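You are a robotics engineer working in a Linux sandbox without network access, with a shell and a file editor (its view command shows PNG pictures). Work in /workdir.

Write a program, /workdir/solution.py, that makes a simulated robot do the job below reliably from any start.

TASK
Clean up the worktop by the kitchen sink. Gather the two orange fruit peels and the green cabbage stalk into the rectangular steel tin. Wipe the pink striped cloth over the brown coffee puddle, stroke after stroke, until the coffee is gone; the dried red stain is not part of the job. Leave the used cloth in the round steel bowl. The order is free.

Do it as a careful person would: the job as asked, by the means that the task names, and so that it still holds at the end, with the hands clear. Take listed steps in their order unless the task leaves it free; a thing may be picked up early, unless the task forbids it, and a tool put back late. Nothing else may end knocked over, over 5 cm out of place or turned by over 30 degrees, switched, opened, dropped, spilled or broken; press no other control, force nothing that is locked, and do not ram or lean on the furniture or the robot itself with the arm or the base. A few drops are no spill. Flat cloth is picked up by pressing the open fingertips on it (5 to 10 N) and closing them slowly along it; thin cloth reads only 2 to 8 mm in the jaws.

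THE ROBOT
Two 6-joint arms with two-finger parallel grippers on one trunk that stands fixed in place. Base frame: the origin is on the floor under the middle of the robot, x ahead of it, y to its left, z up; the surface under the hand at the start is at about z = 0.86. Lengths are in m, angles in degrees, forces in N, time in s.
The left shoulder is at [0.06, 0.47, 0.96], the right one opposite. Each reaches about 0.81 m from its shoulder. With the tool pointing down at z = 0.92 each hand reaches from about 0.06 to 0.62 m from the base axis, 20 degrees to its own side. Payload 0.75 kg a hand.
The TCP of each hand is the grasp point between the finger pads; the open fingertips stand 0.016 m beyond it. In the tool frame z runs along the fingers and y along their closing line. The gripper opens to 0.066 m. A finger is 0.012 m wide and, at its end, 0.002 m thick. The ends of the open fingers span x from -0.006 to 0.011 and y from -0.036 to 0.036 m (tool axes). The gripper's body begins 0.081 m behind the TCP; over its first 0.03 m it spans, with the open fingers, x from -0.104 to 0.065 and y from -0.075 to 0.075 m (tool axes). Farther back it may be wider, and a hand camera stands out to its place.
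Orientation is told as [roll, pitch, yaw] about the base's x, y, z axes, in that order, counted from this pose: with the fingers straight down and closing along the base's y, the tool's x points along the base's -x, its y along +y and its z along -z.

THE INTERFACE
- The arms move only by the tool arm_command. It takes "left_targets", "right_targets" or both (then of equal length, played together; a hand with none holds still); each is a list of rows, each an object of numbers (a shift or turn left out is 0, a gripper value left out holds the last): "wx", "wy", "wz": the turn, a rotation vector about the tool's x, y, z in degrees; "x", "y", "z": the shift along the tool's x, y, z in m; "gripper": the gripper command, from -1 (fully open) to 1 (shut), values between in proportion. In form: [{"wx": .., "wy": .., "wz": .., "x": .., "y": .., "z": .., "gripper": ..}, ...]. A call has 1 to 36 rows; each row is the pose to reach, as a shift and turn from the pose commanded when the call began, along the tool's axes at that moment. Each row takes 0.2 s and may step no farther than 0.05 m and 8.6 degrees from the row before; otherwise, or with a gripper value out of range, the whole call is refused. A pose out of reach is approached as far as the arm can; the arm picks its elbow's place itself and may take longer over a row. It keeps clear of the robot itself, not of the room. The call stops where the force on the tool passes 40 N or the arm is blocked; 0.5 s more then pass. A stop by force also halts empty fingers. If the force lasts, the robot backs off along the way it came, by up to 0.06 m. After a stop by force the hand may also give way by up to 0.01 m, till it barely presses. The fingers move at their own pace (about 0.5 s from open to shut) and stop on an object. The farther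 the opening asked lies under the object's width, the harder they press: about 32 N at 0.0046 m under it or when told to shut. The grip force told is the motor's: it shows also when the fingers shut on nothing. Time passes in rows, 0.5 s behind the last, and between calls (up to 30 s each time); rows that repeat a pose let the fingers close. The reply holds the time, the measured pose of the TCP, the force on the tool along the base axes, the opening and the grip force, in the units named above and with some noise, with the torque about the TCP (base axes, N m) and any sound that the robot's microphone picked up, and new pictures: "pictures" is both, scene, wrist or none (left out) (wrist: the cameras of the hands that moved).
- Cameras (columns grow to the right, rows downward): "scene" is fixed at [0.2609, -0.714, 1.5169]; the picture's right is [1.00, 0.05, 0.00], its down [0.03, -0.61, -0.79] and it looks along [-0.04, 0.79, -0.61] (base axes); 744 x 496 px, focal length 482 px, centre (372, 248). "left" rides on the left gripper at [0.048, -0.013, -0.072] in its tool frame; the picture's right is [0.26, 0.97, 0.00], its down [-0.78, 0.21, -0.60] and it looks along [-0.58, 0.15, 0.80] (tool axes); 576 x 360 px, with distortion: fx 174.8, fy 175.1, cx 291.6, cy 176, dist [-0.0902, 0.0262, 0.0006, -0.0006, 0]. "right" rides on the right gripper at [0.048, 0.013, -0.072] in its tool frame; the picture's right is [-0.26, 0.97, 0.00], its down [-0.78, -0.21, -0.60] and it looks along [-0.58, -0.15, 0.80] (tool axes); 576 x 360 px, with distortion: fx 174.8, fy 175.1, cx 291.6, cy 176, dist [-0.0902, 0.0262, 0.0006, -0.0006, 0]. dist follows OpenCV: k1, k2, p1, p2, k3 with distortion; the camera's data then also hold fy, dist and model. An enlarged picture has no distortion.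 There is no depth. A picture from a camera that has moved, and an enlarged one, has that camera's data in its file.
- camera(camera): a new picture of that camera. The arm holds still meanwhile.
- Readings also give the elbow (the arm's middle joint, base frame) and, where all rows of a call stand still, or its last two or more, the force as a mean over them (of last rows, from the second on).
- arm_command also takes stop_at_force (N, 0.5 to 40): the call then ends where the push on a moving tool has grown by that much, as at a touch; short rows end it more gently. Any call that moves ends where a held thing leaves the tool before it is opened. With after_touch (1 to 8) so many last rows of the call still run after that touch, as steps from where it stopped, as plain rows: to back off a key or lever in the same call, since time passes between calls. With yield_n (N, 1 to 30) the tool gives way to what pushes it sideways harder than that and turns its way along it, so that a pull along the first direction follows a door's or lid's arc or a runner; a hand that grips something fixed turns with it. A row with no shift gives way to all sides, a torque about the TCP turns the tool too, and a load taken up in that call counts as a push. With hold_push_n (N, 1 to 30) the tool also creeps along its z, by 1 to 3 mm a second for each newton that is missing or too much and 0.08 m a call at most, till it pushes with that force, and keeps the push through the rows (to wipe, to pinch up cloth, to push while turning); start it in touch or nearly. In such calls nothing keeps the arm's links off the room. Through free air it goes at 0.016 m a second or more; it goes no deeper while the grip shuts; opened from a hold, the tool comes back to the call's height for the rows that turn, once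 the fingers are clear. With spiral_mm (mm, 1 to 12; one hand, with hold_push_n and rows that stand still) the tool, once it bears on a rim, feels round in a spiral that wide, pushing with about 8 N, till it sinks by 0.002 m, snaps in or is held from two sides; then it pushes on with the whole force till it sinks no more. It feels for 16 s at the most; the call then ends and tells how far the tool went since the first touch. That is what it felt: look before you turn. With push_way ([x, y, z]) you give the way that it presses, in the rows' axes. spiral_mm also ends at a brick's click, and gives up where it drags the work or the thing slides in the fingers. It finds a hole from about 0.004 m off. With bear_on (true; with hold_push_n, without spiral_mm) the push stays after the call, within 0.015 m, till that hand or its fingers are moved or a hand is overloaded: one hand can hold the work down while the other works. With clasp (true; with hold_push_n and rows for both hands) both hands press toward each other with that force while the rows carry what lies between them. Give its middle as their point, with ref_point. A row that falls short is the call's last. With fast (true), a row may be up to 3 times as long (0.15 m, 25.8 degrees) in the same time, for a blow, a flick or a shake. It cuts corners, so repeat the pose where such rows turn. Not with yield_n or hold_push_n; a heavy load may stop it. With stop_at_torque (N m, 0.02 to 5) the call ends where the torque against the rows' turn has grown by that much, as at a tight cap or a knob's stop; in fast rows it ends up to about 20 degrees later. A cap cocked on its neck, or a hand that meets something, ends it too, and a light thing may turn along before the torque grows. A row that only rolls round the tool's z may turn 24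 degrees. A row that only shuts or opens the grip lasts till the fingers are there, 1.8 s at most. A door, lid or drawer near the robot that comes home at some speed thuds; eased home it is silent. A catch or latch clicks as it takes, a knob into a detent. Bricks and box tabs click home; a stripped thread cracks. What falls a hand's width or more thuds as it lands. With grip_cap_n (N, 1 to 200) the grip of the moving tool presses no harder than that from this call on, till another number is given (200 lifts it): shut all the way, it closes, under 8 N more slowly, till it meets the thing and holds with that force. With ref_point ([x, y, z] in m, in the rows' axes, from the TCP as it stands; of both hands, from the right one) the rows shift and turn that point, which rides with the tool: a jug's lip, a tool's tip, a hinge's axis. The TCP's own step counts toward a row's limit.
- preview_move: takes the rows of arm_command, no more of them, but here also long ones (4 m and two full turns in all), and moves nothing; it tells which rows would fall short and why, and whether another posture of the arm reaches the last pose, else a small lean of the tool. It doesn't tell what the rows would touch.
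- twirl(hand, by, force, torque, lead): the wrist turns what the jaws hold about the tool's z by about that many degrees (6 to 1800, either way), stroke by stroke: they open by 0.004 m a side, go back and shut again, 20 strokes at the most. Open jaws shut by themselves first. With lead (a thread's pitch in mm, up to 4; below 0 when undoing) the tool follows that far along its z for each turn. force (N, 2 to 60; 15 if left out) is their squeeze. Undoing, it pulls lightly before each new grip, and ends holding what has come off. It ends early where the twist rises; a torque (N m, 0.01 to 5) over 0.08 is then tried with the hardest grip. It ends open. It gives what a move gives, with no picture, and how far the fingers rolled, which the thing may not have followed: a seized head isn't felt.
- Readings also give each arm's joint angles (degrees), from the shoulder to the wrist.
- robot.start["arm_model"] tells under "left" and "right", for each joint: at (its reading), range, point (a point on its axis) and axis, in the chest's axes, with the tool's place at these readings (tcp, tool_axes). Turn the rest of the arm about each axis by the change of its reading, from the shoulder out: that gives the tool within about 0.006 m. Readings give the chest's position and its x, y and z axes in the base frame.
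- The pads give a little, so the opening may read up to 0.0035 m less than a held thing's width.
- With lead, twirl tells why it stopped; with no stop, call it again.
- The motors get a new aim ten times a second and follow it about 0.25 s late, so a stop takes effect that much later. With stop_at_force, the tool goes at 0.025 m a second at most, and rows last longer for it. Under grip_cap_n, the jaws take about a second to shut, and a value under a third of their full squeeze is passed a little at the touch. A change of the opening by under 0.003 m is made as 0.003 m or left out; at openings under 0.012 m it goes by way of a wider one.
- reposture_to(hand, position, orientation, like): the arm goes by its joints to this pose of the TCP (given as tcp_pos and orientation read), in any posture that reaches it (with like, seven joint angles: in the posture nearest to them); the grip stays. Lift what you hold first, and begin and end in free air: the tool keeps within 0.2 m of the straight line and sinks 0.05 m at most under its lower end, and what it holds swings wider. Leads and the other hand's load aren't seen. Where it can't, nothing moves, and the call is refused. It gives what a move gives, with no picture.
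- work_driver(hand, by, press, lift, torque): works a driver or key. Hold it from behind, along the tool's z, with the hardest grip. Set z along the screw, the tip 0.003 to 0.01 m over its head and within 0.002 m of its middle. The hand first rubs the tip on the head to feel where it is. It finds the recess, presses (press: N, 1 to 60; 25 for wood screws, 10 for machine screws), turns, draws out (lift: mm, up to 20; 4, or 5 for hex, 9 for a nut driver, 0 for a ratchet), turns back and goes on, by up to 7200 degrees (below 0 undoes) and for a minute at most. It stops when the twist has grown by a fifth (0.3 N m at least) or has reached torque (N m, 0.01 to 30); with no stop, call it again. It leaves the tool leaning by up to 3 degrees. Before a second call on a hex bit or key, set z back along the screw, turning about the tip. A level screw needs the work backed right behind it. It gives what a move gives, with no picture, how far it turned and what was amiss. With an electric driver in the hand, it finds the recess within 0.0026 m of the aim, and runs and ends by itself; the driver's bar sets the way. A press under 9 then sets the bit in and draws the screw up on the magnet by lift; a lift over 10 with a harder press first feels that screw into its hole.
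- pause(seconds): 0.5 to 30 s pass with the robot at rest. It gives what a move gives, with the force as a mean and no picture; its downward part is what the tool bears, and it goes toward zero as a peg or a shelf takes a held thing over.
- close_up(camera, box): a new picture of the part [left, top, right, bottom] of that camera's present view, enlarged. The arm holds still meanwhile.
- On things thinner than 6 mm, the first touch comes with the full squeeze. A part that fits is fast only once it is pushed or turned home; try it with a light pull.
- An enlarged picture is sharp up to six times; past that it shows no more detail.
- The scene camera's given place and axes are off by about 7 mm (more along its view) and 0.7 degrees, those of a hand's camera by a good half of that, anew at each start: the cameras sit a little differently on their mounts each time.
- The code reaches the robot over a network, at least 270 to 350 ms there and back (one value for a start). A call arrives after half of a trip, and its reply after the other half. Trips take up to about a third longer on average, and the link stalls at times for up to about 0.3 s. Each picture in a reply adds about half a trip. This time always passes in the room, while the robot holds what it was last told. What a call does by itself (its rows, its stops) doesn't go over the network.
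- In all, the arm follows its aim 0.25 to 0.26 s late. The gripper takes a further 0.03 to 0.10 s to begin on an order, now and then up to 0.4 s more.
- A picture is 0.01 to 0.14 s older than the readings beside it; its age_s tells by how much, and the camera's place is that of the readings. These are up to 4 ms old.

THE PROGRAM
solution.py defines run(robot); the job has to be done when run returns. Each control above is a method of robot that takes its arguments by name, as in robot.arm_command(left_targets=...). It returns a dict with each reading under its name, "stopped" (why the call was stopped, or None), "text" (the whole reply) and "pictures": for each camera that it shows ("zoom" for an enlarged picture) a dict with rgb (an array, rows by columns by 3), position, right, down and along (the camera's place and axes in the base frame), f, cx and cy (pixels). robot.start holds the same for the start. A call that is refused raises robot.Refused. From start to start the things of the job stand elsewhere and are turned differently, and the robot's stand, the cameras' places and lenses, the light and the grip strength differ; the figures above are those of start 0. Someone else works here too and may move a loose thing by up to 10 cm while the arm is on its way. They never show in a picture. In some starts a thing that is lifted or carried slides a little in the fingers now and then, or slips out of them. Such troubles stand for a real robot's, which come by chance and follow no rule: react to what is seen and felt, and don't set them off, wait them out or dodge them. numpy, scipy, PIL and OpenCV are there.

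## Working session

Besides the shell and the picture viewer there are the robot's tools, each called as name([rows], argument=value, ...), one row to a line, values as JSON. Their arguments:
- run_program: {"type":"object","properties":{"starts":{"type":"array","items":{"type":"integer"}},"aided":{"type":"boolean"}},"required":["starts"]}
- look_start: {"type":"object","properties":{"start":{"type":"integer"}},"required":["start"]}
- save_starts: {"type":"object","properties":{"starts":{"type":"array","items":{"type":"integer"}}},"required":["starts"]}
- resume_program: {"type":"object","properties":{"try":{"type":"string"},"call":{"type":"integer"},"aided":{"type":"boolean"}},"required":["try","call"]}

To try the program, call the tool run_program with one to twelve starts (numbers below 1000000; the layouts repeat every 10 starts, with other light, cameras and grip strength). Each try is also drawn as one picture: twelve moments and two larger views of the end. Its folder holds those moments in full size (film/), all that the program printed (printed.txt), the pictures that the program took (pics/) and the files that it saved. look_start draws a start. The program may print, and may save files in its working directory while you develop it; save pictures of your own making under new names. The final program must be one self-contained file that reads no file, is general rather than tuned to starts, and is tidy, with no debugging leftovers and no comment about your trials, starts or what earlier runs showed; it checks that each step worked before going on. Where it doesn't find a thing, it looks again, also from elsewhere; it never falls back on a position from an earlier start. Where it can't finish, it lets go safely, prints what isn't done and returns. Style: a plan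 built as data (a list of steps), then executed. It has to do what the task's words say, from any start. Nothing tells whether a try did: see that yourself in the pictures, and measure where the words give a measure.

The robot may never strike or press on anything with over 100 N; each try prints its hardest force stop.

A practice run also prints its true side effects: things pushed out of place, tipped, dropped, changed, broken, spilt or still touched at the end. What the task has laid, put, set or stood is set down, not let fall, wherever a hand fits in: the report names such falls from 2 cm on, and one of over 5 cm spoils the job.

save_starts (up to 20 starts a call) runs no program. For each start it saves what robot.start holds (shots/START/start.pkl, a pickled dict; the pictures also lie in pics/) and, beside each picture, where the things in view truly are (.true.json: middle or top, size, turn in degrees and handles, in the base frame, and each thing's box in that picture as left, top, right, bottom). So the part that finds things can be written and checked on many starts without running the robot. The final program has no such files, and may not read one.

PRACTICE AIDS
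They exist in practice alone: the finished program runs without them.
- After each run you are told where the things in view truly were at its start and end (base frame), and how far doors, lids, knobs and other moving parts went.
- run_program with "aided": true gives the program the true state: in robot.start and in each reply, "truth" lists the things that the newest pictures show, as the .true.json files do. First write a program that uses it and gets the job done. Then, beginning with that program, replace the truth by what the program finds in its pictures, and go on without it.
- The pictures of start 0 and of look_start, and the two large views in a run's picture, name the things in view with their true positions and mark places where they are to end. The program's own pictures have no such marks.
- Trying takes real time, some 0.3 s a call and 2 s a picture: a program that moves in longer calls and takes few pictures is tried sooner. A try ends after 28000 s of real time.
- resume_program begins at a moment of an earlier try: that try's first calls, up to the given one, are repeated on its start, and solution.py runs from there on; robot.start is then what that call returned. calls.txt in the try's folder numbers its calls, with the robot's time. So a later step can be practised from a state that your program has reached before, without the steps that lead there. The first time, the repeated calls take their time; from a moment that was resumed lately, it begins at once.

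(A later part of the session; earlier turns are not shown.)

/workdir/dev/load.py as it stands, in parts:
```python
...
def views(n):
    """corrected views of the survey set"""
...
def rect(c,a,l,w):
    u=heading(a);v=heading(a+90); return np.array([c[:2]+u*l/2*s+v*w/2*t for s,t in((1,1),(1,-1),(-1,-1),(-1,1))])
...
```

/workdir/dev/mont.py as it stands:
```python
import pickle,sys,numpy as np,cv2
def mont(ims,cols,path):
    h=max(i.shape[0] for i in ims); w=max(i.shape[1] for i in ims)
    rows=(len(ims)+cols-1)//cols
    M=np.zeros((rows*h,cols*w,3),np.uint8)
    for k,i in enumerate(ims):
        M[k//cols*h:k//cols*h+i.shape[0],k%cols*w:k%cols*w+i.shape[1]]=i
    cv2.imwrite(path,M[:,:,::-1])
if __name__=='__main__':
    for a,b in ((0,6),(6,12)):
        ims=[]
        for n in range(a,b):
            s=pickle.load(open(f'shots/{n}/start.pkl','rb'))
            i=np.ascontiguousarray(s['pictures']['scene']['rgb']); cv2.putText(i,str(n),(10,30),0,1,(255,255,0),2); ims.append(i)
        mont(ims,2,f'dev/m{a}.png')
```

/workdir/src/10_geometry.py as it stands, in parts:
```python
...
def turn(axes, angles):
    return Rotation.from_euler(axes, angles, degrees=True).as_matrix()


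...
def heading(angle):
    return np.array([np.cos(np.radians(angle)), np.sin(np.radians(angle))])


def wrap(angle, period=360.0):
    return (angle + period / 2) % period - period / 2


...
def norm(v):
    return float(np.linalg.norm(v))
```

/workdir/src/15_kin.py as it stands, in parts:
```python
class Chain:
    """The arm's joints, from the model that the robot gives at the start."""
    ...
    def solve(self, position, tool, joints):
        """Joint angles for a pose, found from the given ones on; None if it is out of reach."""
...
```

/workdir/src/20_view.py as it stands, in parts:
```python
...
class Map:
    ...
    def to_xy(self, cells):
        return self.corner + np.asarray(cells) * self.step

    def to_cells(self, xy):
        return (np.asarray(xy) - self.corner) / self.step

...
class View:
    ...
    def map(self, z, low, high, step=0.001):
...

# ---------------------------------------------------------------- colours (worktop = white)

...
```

```bash
cd /workdir; cat > /tmp/b.py <<'E'
exec(open('/workdir/dev/load.py').read())
def go(run,h,targets):
    L=pickle.load(open(f'/workdir/runs/{run}/log.pkl','rb'))
    s=L[0][1];C=Chain(s['arm_model'][h],s['chest position'],s['chest axes'])
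    prev=s;k=0;cum=np.zeros(6)
    print(run)
    for t,o in L[1:]:
        if h+'_tcp_pos' not in o: continue
        q=np.radians(o[h+'_joint angles'])[C.used];q0=np.radians(prev[h+'_joint angles'])[C.used]
        if np.abs(q-q0).max()<0.01: continue
        p,R=targets[k];k+=1
        qt=C.solve(np.array(p),R,q);cum+=qt-q
        print(np.degrees(q-q0).round(1),'short',np.degrees(qt-q).round(1),'lag',np.degrees(cum).round(1))
        prev=o
go('002_start9','left',[(p,turn('xyz',a)@FINGERS_DOWN) for p, a in (([0.27, 0.2, 1.08], (0, 0, 0)), ([0.27, 0.2, 1.0], (0, 0, 0)), ([0.27, 0.1, 1.0], (0, 0, 0)), ([0.27, 0.1, 1.0], (0, 0, 45)), ([0.27, 0.1, 1.0], (0, 0, 90)),
                     ([0.27, 0.1, 1.0], (0, 0, 0)), ([0.27, 0.1, 1.0], (0, 0, -45)), ([0.27, 0.1, 1.0], (0, 0, -90)), ([0.27, 0.1, 1.0], (0, 20, 0)), ([0.30, 0.1, 1.0], (0, -20, 0)), ([0.27, 0.1, 0.95], (0, 0, 0)))])
for n,x0,ty in((23,0.05,0.211),(25,-0.05,0.185),(26,0,0.246),(24,0,0.287)):
    R=lambda p:turn('y',p)@turn('z',-15)@FINGERS_DOWN
    go(f'006_start{n}','left',[([0.24,0.1,1.12],R(-15)),([0.28+x0,0.25,1.12],R(-15)),([0.3+x0,ty+0.02,1.05],R(-25)),([0.24,0.35,1.12],R(-15))])
E
python3 /tmp/b.py
```

```text
002_start9
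[14.1  0.   4.1 -0.1 -5.2 14.1] short [ 0.2  0.4  0.7 -0.1 -0.5  0.3] lag [ 0.2  0.4  0.7 -0.1 -0.5  0.3]
[  0.3   1.3  14.9   0.  -15.8   0.2] short [-0.1  0.2 -0.1 -0.1  0.1  0.1] lag [ 0.1  0.6  0.6 -0.1 -0.3  0.3]
[  8.1  16.2 -19.7  -0.2   4.3   8.3] short [ 0.1 -0.4 -0.7  0.1  0.5  0.1] lag [ 0.2  0.2 -0.1  0.   0.2  0.4]
[ 0.2  0.2 -0.7  0.1  0.7 45.1] short [-0.1 -0.6  0.   0.  -0.2 -0. ] lag [ 0.1 -0.5 -0.   0.1 -0.   0.3]
[ 0.   0.  -0.4  0.   0.1 45. ] short [-0.1 -0.6  0.5  0.  -0.4 -0. ] lag [-0.  -1.1  0.4  0.1 -0.4  0.3]
[  0.    0.   -0.1  -0.2  -0.2 -89.4] short [-0.1 -0.6  0.5  0.2 -0.1 -0.6] lag [-0.1 -1.7  1.   0.3 -0.5 -0.3]
[  0.   -0.4   0.7   0.2  -0.5 -45.4] short [-0.1 -0.2 -0.2  0.   0.4 -0.2] lag [-0.2 -1.9  0.8  0.3 -0.  -0.6]
[ -0.1  -0.2   0.    0.2   0.4 -45.4] short [ 0.  -0.  -0.2 -0.2  0.   0.2] lag [-0.2 -1.9  0.6  0.1 -0.  -0.4]
[-7.4  6.2 -9.8 15.7 13.9 82. ] short [ 0.   1.6  0.3  0.1 -0.3  0.9] lag [-0.2 -0.3  0.9  0.2 -0.3  0.5]
[ 11.8  -7.4  15.4 -34.1 -24.4  17.7] short [ 0.3 -1.8  0.7 -0.9 -0.7  0. ] lag [ 0.1 -2.1  1.6 -0.6 -1.   0.5]
[-3.8  1.3  1.1 17.   1.1 -8.9] short [-0.6  1.9  0.   1.2  0.5 -0.6] lag [-0.5 -0.3  1.6  0.6 -0.5 -0.1]
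006_start23
[ 10.4  -9.6  13.8 -14.2  -8.9  -6.5] short [-0.  -1.4  0.5 -0.1 -0.2 -0.5] lag [-0.  -1.4  0.5 -0.1 -0.2 -0.5]
[-26.5 -17.5  19.1   4.3  -8.8 -25.5] short [ 0.8 -0.1  0.7 -0.8  0.1  1. ] lag [ 0.8 -1.5  1.2 -0.9 -0.2  0.6]
[  4.6  -0.2  16.2  -9.8 -20.7  10.6] short [ 0.3  0.8 -0.5 -0.6  0.1  0.3] lag [ 1.  -0.7  0.7 -1.5 -0.   0.9]
[ -5.5 -24.9   5.7   8.7  23.7 -12. ] short [-0.5  0.2 -0.8  0.7  1.  -0.4] lag [ 0.6 -0.5 -0.1 -0.7  1.   0.5]
006_start25
[ 10.7  -4.9   6.9 -14.1  -6.7  -6.3] short [ 0.3 -1.4  0.5 -0.2 -0.3 -0.2] lag [ 0.3 -1.4  0.5 -0.2 -0.3 -0.2]
[ -8.8 -29.4  30.3   0.9  -5.   -8.3] short [-0.1  0.7  0.1 -0.1  0.1 -0. ] lag [ 0.2 -0.7  0.5 -0.3 -0.2 -0.2]
[  6.4   5.3  10.2 -10.8 -17.3  12.1] short [ 0.1  1.6 -0.1 -0.  -0.   0.4] lag [ 0.2  0.9  0.4 -0.3 -0.2  0.2]
[-24.6 -17.2   0.9  13.3  16.8 -30.2] short [-0.5 -1.1 -1.2  0.4  0.6 -0.6] lag [-0.3 -0.2 -0.7  0.1  0.4 -0.3]
006_start26
[ 10.  -12.8  18.8 -14.2 -10.6  -6.9] short [ 0.  -1.4  0.6 -0.1 -0.4 -0.4] lag [ 0.  -1.4  0.6 -0.1 -0.4 -0.4]
[-18.5 -24.3  26.2   2.6  -7.6 -17.7] short [ 0.3  0.5 -0.1 -0.3  0.1  0.5] lag [ 0.3 -1.   0.5 -0.5 -0.3  0.1]
[ -0.1  -3.8  19.3  -8.8 -20.6   5.5] short [ 0.4  0.   0.1 -0.7  0.3  0.9] lag [ 0.7 -0.9  0.6 -1.1  0.   1. ]
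[ -9.5 -15.1  -3.7  10.2  22.1 -15. ] short [ 0.3  0.7 -1.4 -0.1  1.1 -0. ] lag [ 1.1 -0.2 -0.8 -1.2  1.1  1. ]
006_start24
[ 20.5  -0.6   1.4 -14.3  -5.2   3.1] short [ 0.1 -0.9 -0.6  0.1  0.   0.2] lag [ 0.1 -0.9 -0.6  0.1  0.   0.2]
[-18.2 -23.7  24.8   2.9  -7.5 -16.2] short [-0.   0.4  0.  -0.4  0.5 -0.5] lag [ 0.1 -0.5 -0.6 -0.4  0.5 -0.3]
[ -6.9 -10.1  24.1  -6.9 -20.9  -2.2] short [ 0.7  0.2  0.4 -0.9 -0.2  0.9] lag [ 0.7 -0.4 -0.2 -1.2  0.3  0.6]
[-2.4 -8.9 -8.   7.6 22.8 -8.2] short [-0.2  0.7 -1.7  0.5  1.  -0. ] lag [ 0.5  0.3 -1.9 -0.7  1.3  0.5]
```

```bash
cd /workdir; python3 - <<'E'
s=open('src/20_view.py').read()
s=s[:s.index("# ---------------------------------------------------------------- colours")]
open('src/20_view.py','w').write(s)
E
cat > src/30_find.py <<'E'
# ---------------------------------------------------------------- finding things
# Colours are told relative to the bare worktop, which counts as (1, 1, 1).

def is_pink(rgb):
    r, g, b = np.moveaxis(rgb, -1, 0)
    return (r > 1.2 * g) & (b > 0.93 * g) & (b > 0.6 * r) & (r > 0.3)


def is_mint(rgb):
    r, g, b = np.moveaxis(rgb, -1, 0)
    return (g > 1.1 * r) & (b > 0.86 * g) & (b < 1.01 * g) & (g > 0.4)


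def is_peel(rgb):
    r, g, b = np.moveaxis(rgb, -1, 0)
    return (b < 0.86 * g) & (b < 0.78 * r) & (g < 0.96 * r) & (g > 0.5 * r) & (r > 0.5)


def is_stalk(rgb):
    r, g, b = np.moveaxis(rgb, -1, 0)
    return (b < 0.85 * g) & (g > 0.96 * r) & (g > 0.35)


def is_coffee(rgb):
    r, g, b = np.moveaxis(rgb, -1, 0)
    return (b < 0.8 * g) & (g < 0.84 * r) & (r > 0.25) & (r < 0.85)


def is_worktop(rgb):
    return (rgb.min(-1) > 0.8 * rgb.max(-1)) & (rgb.min(-1) > 0.4)


SCRAP_COLOURS = {'peel': is_peel, 'stalk': is_stalk}


@dataclass
class Thing:
    xy: np.ndarray
    yaw: float = 0.0        # of its long axis
    score: float = 1.0
    kind: str = ''
    base: float = TOP       # the height of what it rests on

    def local(self, xy):
        return (np.asarray(xy)[..., :2] - self.xy) @ np.array([heading(self.yaw), heading(self.yaw + 90)]).T

    def place(self, uv):
        return self.xy + np.asarray(uv) @ np.array([heading(self.yaw), heading(self.yaw + 90)])


def patches(mask, step, least, bridge=0.0):
    """The connected parts of a mask that cover at least so many square metres, largest first."""
    mask = cv2.morphologyEx(mask.astype(np.uint8), cv2.MORPH_OPEN, np.ones((3, 3)))
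    if bridge:
        size = int(bridge / step) | 1
        mask = cv2.morphologyEx(mask, cv2.MORPH_CLOSE, cv2.getStructuringElement(cv2.MORPH_ELLIPSE, (size, size)))
    count, labels, stats, _ = cv2.connectedComponentsWithStats(mask)
    areas = stats[:, cv2.CC_STAT_AREA] * step ** 2
    return [labels == k for k in sorted(range(1, count), key=lambda k: -areas[k]) if areas[k] >= least]


def silhouette(view, plane, z, footprint, base, height):
    """What an upright body with this footprint covers on a map at height z, from 0 to 1."""
    points = np.vstack([np.c_[footprint, np.full(len(footprint), h)] for h in (base, base + height)])
    reach = (view.eye[2] - z) / np.maximum(view.eye[2] - points[:, 2:], 0.01)
    cells = plane.to_cells(view.eye[:2] + (points[:, :2] - view.eye[:2]) * reach)
    cover = np.zeros(plane.seen.shape, np.uint8)
    cv2.fillConvexPoly(cover, cv2.convexHull((cells[:, ::-1] * 16).astype(np.int32)), 255, cv2.LINE_AA, 4)
    return cover / 255.0


def find_door(view):
    """The near right corner of the mint door, which stands out farthest of the appliances."""
    plane = view.map(TOP + 0.008, (0.25, -0.2), (0.7, 0.7), 0.002)
    mint = (is_mint(cv2.blur(plane.rgb, (3, 3))) & plane.seen).astype(np.float32)
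    starts = np.minimum(mint[3:-4], mint[7:]) * (1 - mint[:-7]) * plane.seen[:-7]
    row = int(np.argmax(starts.sum(1))) + 3
    foot = patches(np.repeat(mint[row + 2:row + 5].min(0)[None], 3, 0), plane.step, 1.5e-4, bridge=0.02)
    if starts[row - 3].sum() * plane.step < 0.1 or not foot:
        return None
    column = min(np.flatnonzero(part[1])[0] for part in foot)
    if not plane.seen[row:row + 5, max(column - 5, 0)].all():
        return None
    return plane.to_xy([row - 1.5, column])


SCRAP_OUTLINE = np.array([(1, 0.15), (0.35, 1), (-0.35, 1), (-1, 0.15), (-1, -0.15), (-0.35, -1), (0.35, -1),
                          (1, -0.15)]) * SCRAP[:2] / 2 * 0.95


def fit_scrap(view, guess):
    """Fits a scrap's outline to the picture; what is neither scrap nor worktop may be hiding it."""
    z = guess.base + SCRAP[2] / 2
    plane = view.map(z, guess.xy - 0.05, guess.xy + 0.05)
    own = SCRAP_COLOURS[guess.kind](plane.rgb) & plane.seen
    other = is_worktop(plane.rgb) & plane.seen & ~own
    evidence = cv2.GaussianBlur(own - 1.0 * other, (0, 0), 1.0)

    def cover(x):
        outline = Thing(guess.xy + x[:2] * 0.001, guess.yaw + 2 * x[2]).place(SCRAP_OUTLINE)
        return silhouette(view, plane, z, outline, guess.base, SCRAP[2])

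    fits = [minimize(lambda x: 0.1 * x[:2] @ x[:2] - np.sum(cover(x) * evidence), np.zeros(3), method='Nelder-Mead',
                     options={'initial_simplex': np.vstack([np.zeros(3), 4 * np.eye(3)]) + [0, 0, swing],
                              'xatol': 0.2, 'fatol': 1.0}) for swing in (-15, 0, 15)]
    x = min(fits, key=lambda fit: fit.fun).x
    body = cover(x)
    return Thing(guess.xy + x[:2] * 0.001, wrap(guess.yaw + 2 * x[2], 180), np.sum(body * evidence) / body.sum(),
                 guess.kind, guess.base)


def find_scraps(view, low, high, mirrors=(), base=TOP):
    """The scraps within these bounds. mirrors: footprints and heights of steel things to look past."""
    z = base + SCRAP[2] / 2
    plane = view.map(z, low, high)
    free = plane.seen.copy()
    for footprint, height in mirrors:
        free &= silhouette(view, plane, z, footprint, TOP, height) < 0.5
    rgb, found = cv2.blur(plane.rgb, (3, 3)), []
    for kind, colour in SCRAP_COLOURS.items():
        for part in patches(colour(rgb) & free, plane.step, 3e-4):
            points = plane.to_xy(np.argwhere(part))
            if len(points) * plane.step ** 2 > 4.5e-3 or (kind == 'peel' and np.median(rgb[part][:, 0]) < 0.75):
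                continue
            for _ in range(2):
                long_axis = np.linalg.eigh(np.cov(points.T))[1][:, 1]
                guess = Thing(points.mean(0), np.degrees(np.arctan2(long_axis[1], long_axis[0])), 0, kind, base)
                scrap = fit_scrap(view, guess)
                if scrap.score > 0.3:
                    found.append(scrap)
                points = points[np.any(np.abs(scrap.local(points)) > SCRAP[:2] / 2 + 0.006, 1)]
                if len(points) * plane.step ** 2 < 6e-4:
                    break
    return found


def tin_outline():
    """Points on the tin's rim, their normals and the side that each belongs to."""
    long, short = TIN[0] / 2 - 0.0015, TIN[1] / 2 - 0.0015
    rows = [(u, s * short, 0, 1, s > 0) for s in (-1, 1) for u in np.linspace(-1, 1, 24) * (long - 0.012)]
    rows += [(s * long, v, 1, 0, 2 + (s > 0)) for s in (-1, 1) for v in np.linspace(-1, 1, 10) * (short - 0.012)]
    return np.array(rows)


def bowl_outline():
    angles = np.arange(0, 360, 6)
    return np.c_[heading(angles).T * (BOWL_RADIUS - 0.002), heading(angles).T, angles // 90]


def edge_field(view, z, low, high, step, blur):
    """A map and, for each of its cells, how strongly an edge runs there and which way."""
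    plane = view.map(z, low, high, step)
    grey = cv2.GaussianBlur(np.sqrt(plane.rgb.mean(2)), (0, 0), 0.8)
    gx, gy = np.gradient(grey, step)
    tensor = np.dstack([gx * gx, gx * gy, gy * gy]) / (gx * gx + gy * gy + (0.03 / step) ** 2)[..., None]
    soft = is_pink(plane.rgb) | is_peel(plane.rgb) | is_stalk(plane.rgb)
    blind = cv2.dilate((soft | ~plane.seen).astype(np.uint8), np.ones((5, 5))) > 0
    tensor[blind] = (0.3, 0, 0.3)
    return plane, cv2.GaussianBlur(tensor, (0, 0), blur / step)


def edge_weights(normals):
    """Weights on an edge field that reward edges across these normals and fine those along them."""
    x, y = normals.T
    return np.stack([x * x - 0.5 * y * y, 3 * x * y, y * y - 0.5 * x * x], -1)


def search_rim(view, outline, z, low, high, yaws):
    """The best place for a rim with its middle within these bounds."""
    step, pad = 0.002, 46
    plane, edges = edge_field(view, z, np.asarray(low) - pad * step, np.asarray(high) + pad * step, step, 0.002)
    rows, columns = np.array(plane.seen.shape) - 2 * pad
    best = Thing(np.asarray(low), score=-1)
    for yaw in yaws:
        frame, sides = Thing(np.zeros(2), yaw), np.zeros((4, rows, columns))
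        offsets = np.round(frame.place(outline[::2, :2]) / step).astype(int) + pad
        weights = edge_weights(frame.place(outline[::2, 2:4]))
        for (i, j), weight, side in zip(offsets, weights, outline[::2, 4].astype(int)):
            sides[side] += edges[i:i + rows, j:j + columns] @ weight / np.sum(outline[::2, 4] == side)
        score = np.sqrt(sides.clip(0)).mean(0) ** 2
        if score.max() > best.score:
            best = Thing(plane.to_xy(np.add(np.unravel_index(score.argmax(), score.shape), pad)), yaw, score.max())
    return best


def fit_rim(view, outline, z, guess, give=0.0):
    """Refines a rim's place. give: how far its height may be off."""
    plane, edges = edge_field(view, z, guess.xy - 0.11, guess.xy + 0.11, 0.001, 0.0012)

    def thing(x):
        return Thing(guess.xy + x[:2] * 0.001, guess.yaw + x[2])

    def score(x):
        rim, scale = thing(x), 1 + x[3] * give / 4 / (view.eye[2] - z)
        cells = plane.to_cells(view.eye[:2] + (rim.place(outline[:, :2]) - view.eye[:2]) * scale).T
        sampled = np.stack([map_coordinates(edges[..., k], cells, order=1) for k in range(3)], -1)
        along = np.sum(sampled * edge_weights(rim.place(outline[:, 2:4]) - rim.xy), 1)
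        return np.mean([np.sqrt(max(along[outline[:, 4] == side].mean(), 0)) for side in range(4)]) ** 2

    starts = [np.array([i, j, 0.0, 0.0]) for i, j in ((0, 0), (4, 0), (-4, 0), (0, 4), (0, -4))]
    fits = [minimize(lambda x: 0.002 * x[3] ** 2 - score(x), start, method='Nelder-Mead',
                     options={'initial_simplex': start + np.vstack([np.zeros(4), 2 * np.eye(4)]),
                              'xatol': 0.1, 'fatol': 1e-3}) for start in starts]
    x = min(fits, key=lambda fit: fit.fun).x
    rim = thing(x)
    rim.score = score(x)
    return rim


def find_tin(view, low, high, yaws=range(0, 180, 3), give=0.008):
    z = TOP + TIN[2]
    return fit_rim(view, tin_outline(), z, search_rim(view, tin_outline(), z, low, high, yaws), give)


def find_bowl(view, low, high):
    z = TOP + BOWL_HEIGHT
    return fit_rim(view, bowl_outline(), z, search_rim(view, bowl_outline(), z, low, high, [0]), 0.008)


def find_patch(view, colour, low, high, least, bridge=0.0):
    """The largest patch of a colour on the worktop: its points, and whether all of it is in view."""
    plane = view.map(TOP, low, high, 0.002)
    parts = patches(colour(plane.rgb) & plane.seen, plane.step, least, bridge)
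    if not parts:
        return None, False
    hidden = cv2.dilate(parts[0].astype(np.uint8), np.ones((5, 5))).astype(bool) & ~plane.seen
    return plane.to_xy(np.argwhere(parts[0])), hidden.sum() < 10


E
cat > /tmp/b.py <<'E'
exec(open('/workdir/dev/load.py').read())
for n in range(20,30):
    V,T=views(n)
    c=np.array(T['dish cloth'][0]['centre'][:2]); door=c+[0.106,0.318]
    lo=np.array([door[0]-0.21,door[1]-0.3]);hi=np.array([door[0]-0.02,door[1]+0.4])
    t=T['steel loaf tin'][0];b=T['scrap bowl'][0]
    for k in (0,3,4,6):
        v=V[k];t0=time.time()
        d=find_door(v);tin=find_tin(v,lo,hi);bowl=find_bowl(v,lo-[0,0.1],hi-[0,0.3])
        mir=[(rect(np.array(t['centre']),t['yaw']+90,.16,.075),.06),(np.array(b['centre'][:2])+heading(np.arange(0,360,20)).T*.078,.041)]
        S=find_scraps(v,lo,hi+[0.05,0],mir)
        s=''
        for q in S:
            tt=min(T['fruit peel' if q.kind=='peel' else 'cabbage stalk'],key=lambda a:norm(a['centre'][:2]-q.xy))
            s+=f" {q.kind[0]}({(q.xy-tt['centre'][:2])[0]*1e3:.0f},{(q.xy-tt['centre'][:2])[1]*1e3:.0f},{wrap(q.yaw-tt['yaw'],180):.0f}|{q.score:.1f})"
        print(n,k,'door',None if d is None else ((d-door)*1e3).round(),'tin',((tin.xy-t['centre'][:2])*1e3).round(),round(wrap(tin.yaw-t['yaw']-90,180)),round(tin.score,2),'bowl',((bowl.xy-b['centre'][:2])*1e3).round(),round(bowl.score,2),s,round(time.time()-t0,1))
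E
python3 /tmp/b.py
```

```text
20 0 door None tin [ -52. -281.] -85 0.21 bowl [-8. -1.] 0.47  p(-4,1,-1|0.8) p(-4,-0,13|0.6) s(-5,0,3|0.7) 0.3
20 3 door [0. 7.] tin [ 2. -7.] 0 0.36 bowl [-6.  6.] 0.32  p(-6,6,-0|0.8) p(-3,6,2|0.8) s(-4,6,2|0.7) 0.3
20 4 door None tin [-3.  5.] 0 0.48 bowl [-8. 10.] 0.35  p(-8,9,-4|0.8) p(-5,8,-2|0.7) s(-6,9,-1|0.7) 0.3
20 6 door [ -2. 169.] tin [1. 7.] 1 0.43 bowl [-14.  47.] 0.26  p(-6,13,0|0.7) s(-3,13,-2|0.6) 0.3
21 0 door None tin [ -11. -322.] -24 0.23 bowl [ 1. -1.] 0.46  p(5,4,8|0.8) p(4,3,2|0.8) s(4,-0,5|0.7) 0.3
21 3 door [0. 1.] tin [-2.  3.] 0 0.44 bowl [-6. -5.] 0.27  p(-3,-2,-1|0.8) p(-4,-1,-1|0.8) s(-3,-4,2|0.7) 0.3
21 4 door None tin [-4.  0.] 0 0.67 bowl [-17.  32.] 0.22  p(-3,-1,-2|0.8) p(-3,-0,-1|0.8) s(-3,-4,-4|0.8) 0.3
21 6 door [ 0. -3.] tin [-4.  1.] 1 0.65 bowl [-12.  42.] 0.24  p(-3,2,-3|0.8) s(-3,-1,-3|0.7) 0.3
22 0 door None tin [ -11. -238.] 37 0.23 bowl [-5. -2.] 0.44  p(-0,4,-1|0.7) p(0,2,4|0.6) s(0,5,4|0.8) 0.3
22 3 door [ 6. -9.] tin [  3. -11.] 1 0.41 bowl [ 4. 19.] 0.17  p(1,-12,6|0.8) p(4,-8,-1|0.8) s(3,-9,2|0.7) 0.3
22 4 door None tin [ 4. -7.] -1 0.67 bowl [ 6. -3.] 0.33  p(5,-6,3|0.7) p(9,-2,-2|0.7) s(8,-3,-2|0.7) 0.3
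22 6 door [ 14. 129.] tin [  7. -11.] -1 0.61 bowl [-7. 22.] 0.25  p(3,-12,2|0.7) p(4,-6,-1|0.7) s(4,-7,-3|0.7) 0.3
23 0 door None tin [ -26. -331.] -59 0.29 bowl [-1.  1.] 0.32  p(1,-0,1|0.7) s(-1,2,3|0.7) 0.3
23 3 door [ 6. -3.] tin [ 2. -2.] -1 0.35 bowl [-71. -25.] 0.17  p(1,-3,-1|0.8) p(2,-4,-2|0.8) s(1,-3,1|0.7) 0.3
23 4 door None tin [5. 0.] -1 0.66 bowl [2. 5.] 0.27  p(4,3,-3|0.8) p(5,0,2|0.8) s(5,4,-3|0.7) 0.3
23 6 door None tin [ 4. -3.] -2 0.69 bowl [-12.  50.] 0.19  p(1,-2,-7|0.7) p(-1,-2,15|0.4) s(1,-0,-4|0.7) 0.3
24 0 door None tin [-107. -206.] -84 0.22 bowl [1. 1.] 0.49  p(4,0,2|0.8) p(4,1,-3|0.6) s(2,0,5|0.7) 0.3
24 3 door [4. 5.] tin [-7.  2.] 0 0.45 bowl [-3. 31.] 0.2  p(-1,5,2|0.8) p(-2,6,2|0.8) s(-3,5,0|0.7) 0.3
24 4 door None tin [-9.  3.] 0 0.57 bowl [-14.  36.] 0.28  p(-7,7,1|0.8) p(-5,8,-2|0.8) s(-7,8,-2|0.7) 0.3
24 6 door None tin [-7.  1.] 2 0.58 bowl [-14.  77.] 0.18  p(-6,8,2|0.7) s(-4,9,-2|0.7) 0.3
25 0 door None tin [ -63. -139.] 72 0.25 bowl [  1. -12.] 0.51  p(0,-13,4|0.8) p(4,-14,-0|0.8) s(2,-14,2|0.7) 0.3
25 3 door [ 6. -5.] tin [ 9. -4.] 1 0.53 bowl [  3. -10.] 0.4  p(4,-6,-1|0.8) p(6,-5,-0|0.9) s(5,-5,0|0.8) 0.3
25 4 door None tin [ 4. -7.] -1 0.5 bowl [ 2. -5.] 0.33  p(3,-3,-3|0.8) p(6,-3,-4|0.7) s(4,-4,-3|0.6) 0.3
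25 6 door None tin [  6. -11.] 0 0.44 bowl [10. 32.] 0.19  p(4,-9,-3|0.8) p(5,-9,-8|0.6) s(5,-8,-4|0.7) 0.3
26 0 door None tin [  18. -367.] 40 0.23 bowl [-2. -1.] 0.41  p(1,-0,1|0.8) p(-0,-1,11|0.5) s(0,-1,2|0.7) 0.3
26 3 door [10. -5.] tin [-3. -4.] -3 0.45 bowl [-4. -9.] 0.24  p(2,-5,-3|0.9) p(-1,-4,-1|0.9) s(0,-4,-1|0.8) 0.3
26 4 door None tin [-1. -4.] 1 0.47 bowl [ -4. -11.] 0.27  p(3,-9,9|0.9) p(0,-7,-2|0.9) s(1,-7,-3|0.8) 0.3
26 6 door [  8. 139.] tin [-1. -5.] 1 0.41 bowl [  1. -17.] 0.2  p(1,-15,3|0.9) p(-3,-13,-0|0.5) s(-1,-12,-1|0.8) 0.3
27 0 door [-6.  7.] tin [   6. -467.] 61 0.23 bowl [-7.  3.] 0.43  p(-7,2,3|0.7) s(-6,6,5|0.6) 0.3
27 3 door [6. 7.] tin [-3.  9.] -1 0.64 bowl [-3.  0.] 0.39  p(1,7,-1|0.9) p(2,8,2|0.9) s(2,7,-1|0.8) 0.3
27 4 door None tin [0. 9.] 3 0.5 bowl [-19.  30.] 0.31  p(-1,7,6|0.8) p(-0,8,2|0.8) s(0,7,-3|0.7) 0.3
27 6 door [  6. 177.] tin [2. 6.] 3 0.45 bowl [-4. 72.] 0.17  p(1,3,8|0.8) p(1,5,0|0.8) s(1,4,-2|0.7) 0.3
28 0 door None tin [ -20. -278.] -9 0.26 bowl [4. 8.] 0.38  p(11,12,2|0.8) 0.3
28 3 door [-8.  3.] tin [-13.   3.] 0 0.55 bowl [-15.   0.] 0.33  p(-11,2,2|0.8) p(-12,4,-2|0.9) s(-14,3,3|0.8) 0.4
28 4 door [-12. 147.] tin [-15.  -0.] 0 0.57 bowl [-28.  39.] 0.22  p(-14,5,-2|0.8) p(-13,-0,-5|0.3) s(-17,3,1|0.6) 0.4
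28 6 door [-12. 157.] tin [-12.   1.] 1 0.44 bowl [-41.  46.] 0.23  p(-10,7,5|0.7) s(-14,6,-1|0.6) 0.4
29 0 door None tin [-117. -438.] 61 0.18 bowl [-3. -1.] 0.5  p(1,-3,1|0.8) p(1,0,-1|0.8) s(-2,-3,-1|0.7) 0.3
29 3 door [8. 3.] tin [6. 1.] 1 0.51 bowl [ 4. -0.] 0.33  p(7,-1,2|0.8) p(7,1,1|0.8) s(5,-2,3|0.8) 0.3
29 4 door [10.  1.] tin [11.  6.] 0 0.46 bowl [-13.  20.] 0.25  p(8,5,-3|0.8) p(8,2,-2|0.9) s(5,1,1|0.7) 0.3
29 6 door [ 8. -5.] tin [8. 3.] -1 0.52 bowl [-8. 51.] 0.23  p(5,5,4|0.7) p(3,7,-10|0.4) s(2,6,5|0.6) 0.3
```

```bash
cd /workdir && ls && cat src/10_geometry.py src/15_kin.py src/20_view.py
```

```text
dev
pics
runs
shots
solution.py
src
start0
"""Cleans the worktop: scraps into the tin, coffee wiped up, cloth into the bowl.

The left hand gathers the scraps and the right hand works the cloth. Each hand finds its
things with its own camera, just before it acts, and checks what came of each act.
"""
from dataclasses import dataclass, field
from itertools import product

import cv2
import numpy as np
from scipy.ndimage import map_coordinates
from scipy.optimize import minimize
from scipy.spatial.transform import Rotation

# Sizes of the things and of the hand, in metres.
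TOP = 0.86                                   # nominal height of the worktop
SCRAP = np.array([0.058, 0.031, 0.014])      # length, width, height
TIN = np.array([0.160, 0.075, 0.060])
BOWL_RADIUS, BOWL_HEIGHT = 0.078, 0.041
CLOTH_SIDE = 0.15
TIP = 0.016                                  # from the TCP to the fingertips
OPEN = 0.066

UP = np.array([0.0, 0.0, 1.0])
FINGERS_DOWN = np.diag([-1.0, 1.0, -1.0])


# ---------------------------------------------------------------- geometry

def turn(axes, angles):
    return Rotation.from_euler(axes, angles, degrees=True).as_matrix()


def hand_turn(yaw, lean=0.0, roll=0.0):
    """Tool axes for a yaw, a lean about the closing line and a roll across it (degrees)."""
    return turn('ZYX', [yaw, lean, roll]) @ FINGERS_DOWN


def heading(angle):
    return np.array([np.cos(np.radians(angle)), np.sin(np.radians(angle))])


def wrap(angle, period=360.0):
    return (angle + period / 2) % period - period / 2


def at(xy, z):
    return np.array([xy[0], xy[1], z])


def norm(v):
    return float(np.linalg.norm(v))


class Chain:
    """The arm's joints, from the model that the robot gives at the start."""

    def __init__(self, model, chest, chest_axes):
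        self.used = [k for k, axis in enumerate(model['axis']) if norm(axis) > 0.5]
        chest_axes = np.array(chest_axes).T
        self.rest = np.radians(model['at'])[self.used]
        self.range = np.radians(model['range'])[self.used]
        self.axes = np.array(model['axis'])[self.used] @ chest_axes.T
        self.points = np.array(model['point'])[self.used] @ chest_axes.T + chest
        self.tcp = chest_axes @ model['tcp'] + chest
        self.tool = chest_axes @ np.array(model['tool_axes']).T

    def forward(self, joints):
        """The TCP, the tool's axes and the Jacobian at these joint angles (radians)."""
        steps = Rotation.from_rotvec(self.axes * (joints - self.rest)[:, None]).as_matrix()
        turned, shift, axes, points = np.eye(3), np.zeros(3), [], []
        for step, axis, point in zip(steps, self.axes, self.points):
            axes.append(turned @ axis)
            points.append(turned @ point + shift)
            turned = turned @ step
            shift = points[-1] - turned @ point
        tcp = turned @ self.tcp + shift
        return tcp, turned @ self.tool, np.vstack([np.cross(axes, tcp - np.array(points)).T, np.array(axes).T])

    def solve(self, position, tool, joints):
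        """Joint angles for a pose, found from the given ones on; None if it is out of reach."""
        for _ in range(25):
            tcp, axes, jacobian = self.forward(joints)
            miss = np.r_[position - tcp, Rotation.from_matrix(tool @ axes.T).as_rotvec()]
            if norm(miss) < 1e-4:
                return joints
            step = jacobian.T @ np.linalg.solve(jacobian @ jacobian.T + 1e-5 * np.eye(6), miss)
            joints = joints + step * min(1.0, 0.4 / np.abs(step).max())
        return None


# ---------------------------------------------------------------- pictures

@dataclass
class Map:
    """A picture laid onto a level plane: rows run along x, columns along y."""
    rgb: np.ndarray
    seen: np.ndarray
    corner: np.ndarray
    step: float

    def to_xy(self, cells):
        return self.corner + np.asarray(cells) * self.step

    def to_cells(self, xy):
        return (np.asarray(xy) - self.corner) / self.step

    def grid(self):
        return self.to_xy(np.moveaxis(np.indices(self.seen.shape), 0, -1))


class View:
    """A hand camera's picture, with the camera's corrected place and the fingers masked."""

    def __init__(self, picture, tcp, tool, correction, gap):
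        self.picture = picture
        self.rgb = picture['rgb']
        self.tcp = tcp
        self.tool = correction @ tool
        self.axes = correction @ np.array([picture[k] for k in ('right', 'down', 'along')]).T
        self.eye = tcp + correction @ (picture['position'] - tcp)
        self.white = np.array([160.0, 160.0, 160.0])
        self.clear = self._past_fingers(gap)

    def project(self, points):
        """Pixels of points in the base frame; those behind the lens land far outside."""
        c = (np.asarray(points) - self.eye) @ self.axes
        depth = np.maximum(c[..., 2], 1e-3)
        x, y = np.clip(c[..., 0] / depth, -4, 4), np.clip(c[..., 1] / depth, -4, 4)
        k1, k2, p1, p2, k3 = self.picture.get('dist', np.zeros(5))
        r = x * x + y * y
        radial = 1 + r * (k1 + r * (k2 + r * k3))
        u = x * radial + 2 * p1 * x * y + p2 * (r + 2 * x * x)
        v = y * radial + p1 * (r + 2 * y * y) + 2 * p2 * x * y
        p = self.picture
        return np.stack([p['f'] * u + p['cx'], p.get('fy', p['f']) * v + p['cy']], -1)

    def _past_fingers(self, gap):
        """The pixels that the fingers leave free: all but the dark ones near their outline."""
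        near = np.zeros(self.rgb.shape[:2], np.uint8)
        for side in (-1, 1):
            outline = finger_points(gap, side, margin=0.005)
            pixels = self.project(self.tcp + outline @ self.tool.T).clip(-3000, 3000)
            cv2.fillConvexPoly(near, cv2.convexHull(pixels.astype(np.int32)), 1)
        dark = cv2.blur(self.rgb.max(2), (3, 3)) < 75
        fingers = cv2.morphologyEx((dark & (near > 0)).astype(np.uint8), cv2.MORPH_CLOSE, np.ones((9, 9)))
        return cv2.dilate(fingers, np.ones((5, 5))) == 0

    def map(self, z, low, high, step=0.001):
        low = np.asarray(low, float)
        shape = np.ceil((np.asarray(high) - low) / step).astype(int)
        xy = low + np.moveaxis(np.indices(shape), 0, -1) * step
        pixels = self.project(np.dstack([xy, np.full(shape, z)])).clip(-9, 3000).astype(np.float32)
        rgb = cv2.remap(self.rgb.astype(np.float32), pixels, None, cv2.INTER_LINEAR,
                        borderMode=cv2.BORDER_REPLICATE)
        seen = cv2.remap(self.clear.astype(np.uint8), pixels, None, cv2.INTER_NEAREST) > 0
        return Map((rgb + 1) / self.white, seen, low, step)

    def balance(self, z, low, high):
        """Takes the bare worktop within these bounds as white."""
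        top = self.map(z, low, high, 0.004)
        rgb = top.rgb[top.seen] * self.white
        rgb = rgb[(rgb.min(1) > 0.7 * rgb.max(1)) & (rgb.min(1) > 50)]
        if len(rgb) > 50:
            rgb = rgb[rgb.sum(1) >= np.percentile(rgb.sum(1), 30)]
            self.white = np.median(rgb / rgb.mean(1, keepdims=True), 0) * np.median(rgb)


def finger_points(gap, side, margin=0.0):
    """Points along the edges of one finger, in the tool frame."""
    points = []
    for rise in np.linspace(-margin, 0.088, 12):
        part = np.clip(rise / 0.063, 0, 1)
        across = (-0.006 - 0.024 * part - margin, 0.011 + 0.016 * part + margin)
        outward = (0.006 * part - margin, 0.003 + 0.025 * part + margin)
        points += [(x, side * (gap / 2 + y), TIP - rise) for x in across for y in outward]
    return np.array(points)


def straight_edges(view):
    """The straight edges in a picture: the normals of their planes of sight, and their lengths."""
    p, scale = view.picture, 1.3
    height, width = view.rgb.shape[:2]
    lens = np.array([[p['f'], 0, p['cx']], [0, p.get('fy', p['f']), p['cy']], [0, 0, 1]])
    size = int(width * scale * 1.04), int(height * scale * 1.1)
    flat = np.array([[p['f'] * scale, 0, size[0] / 2], [0, p['f'] * scale, size[1] / 2], [0, 0, 1]])
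    lookup = cv2.initUndistortRectifyMap(lens, np.array(p['dist']), None, flat, size, cv2.CV_32FC1)
    grey = cv2.cvtColor(view.rgb, cv2.COLOR_RGB2GRAY)
    grey = cv2.GaussianBlur(cv2.remap(grey, *lookup, cv2.INTER_CUBIC, borderMode=cv2.BORDER_REPLICATE), (0, 0), 1.0)
    cloth = cv2.dilate(is_pink(cv2.blur(view.rgb, (3, 3)) / view.white).astype(np.uint8), np.ones((9, 9)))
    usable = cv2.remap((view.clear & (cloth == 0)).astype(np.uint8), *lookup, cv2.INTER_NEAREST)
    usable = cv2.erode(usable, np.ones((3, 3)), borderValue=0)
    found = cv2.createLineSegmentDetector(cv2.LSD_REFINE_STD, 1.0, 0.9).detect(
        (255 * (grey / 255.0) ** 0.7).astype(np.uint8))[0]
    ends = np.zeros((0, 2, 2)) if found is None else found.reshape(-1, 2, 2)
    length = np.linalg.norm(ends[:, 0] - ends[:, 1], axis=1)
    middle = np.clip(ends.mean(1), 0, np.array(size) - 1).astype(int)
    keep = (length > 18) & (usable[middle[:, 1], middle[:, 0]] > 0)
    rays = np.dstack([ends[keep], np.ones((keep.sum(), 2))]) @ np.linalg.inv(flat).T
    normals = np.cross(rays[:, 0], rays[:, 1])
    return normals / np.linalg.norm(normals, axis=1, keepdims=True) @ view.axes.T, length[keep]


def squaring_turn(view, spread):
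    """The small turn (about spread radians) that sets the kitchen's edges square and upright."""
    normals, length = straight_edges(view)
    prior = np.eye(3) / spread ** 2

    def votes(turns, width):
        miss = np.abs(Rotation.from_rotvec(turns).as_matrix() @ normals.T).min(1)
        return np.exp(-(miss / width) ** 2) @ np.minimum(length, 120) - 15 * np.sum(turns @ prior * turns, 1)

    def refine(guess):
        for slack in (2, 2, 2, 1, 1, 1, 1, 1):
            turned = normals @ Rotation.from_rotvec(guess).as_matrix().T
            axis = np.abs(turned).argmin(1)
            miss = turned[np.arange(len(turned)), axis]
            slope = np.cross(turned, np.eye(3)[axis])
            sigma = slack * (0.003 + 0.25 / length)
            weight = 1 / sigma ** 2 / (1 + (miss / (1.5 * sigma)) ** 2) ** 2
            guess = guess - np.linalg.solve((slope.T * weight) @ slope + prior,
                                            slope.T @ (weight * miss) + prior @ guess)
        return guess

    trials = np.array(list(product(np.linspace(-3, 3, 21), repeat=3))) * spread
    leading = trials[np.argsort(-votes(trials, max(0.008, 0.3 * spread)))[:40]]
    refined = np.array([refine(guess) for guess in leading])
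    return refined[np.argmax(votes(refined, 0.009))]
```

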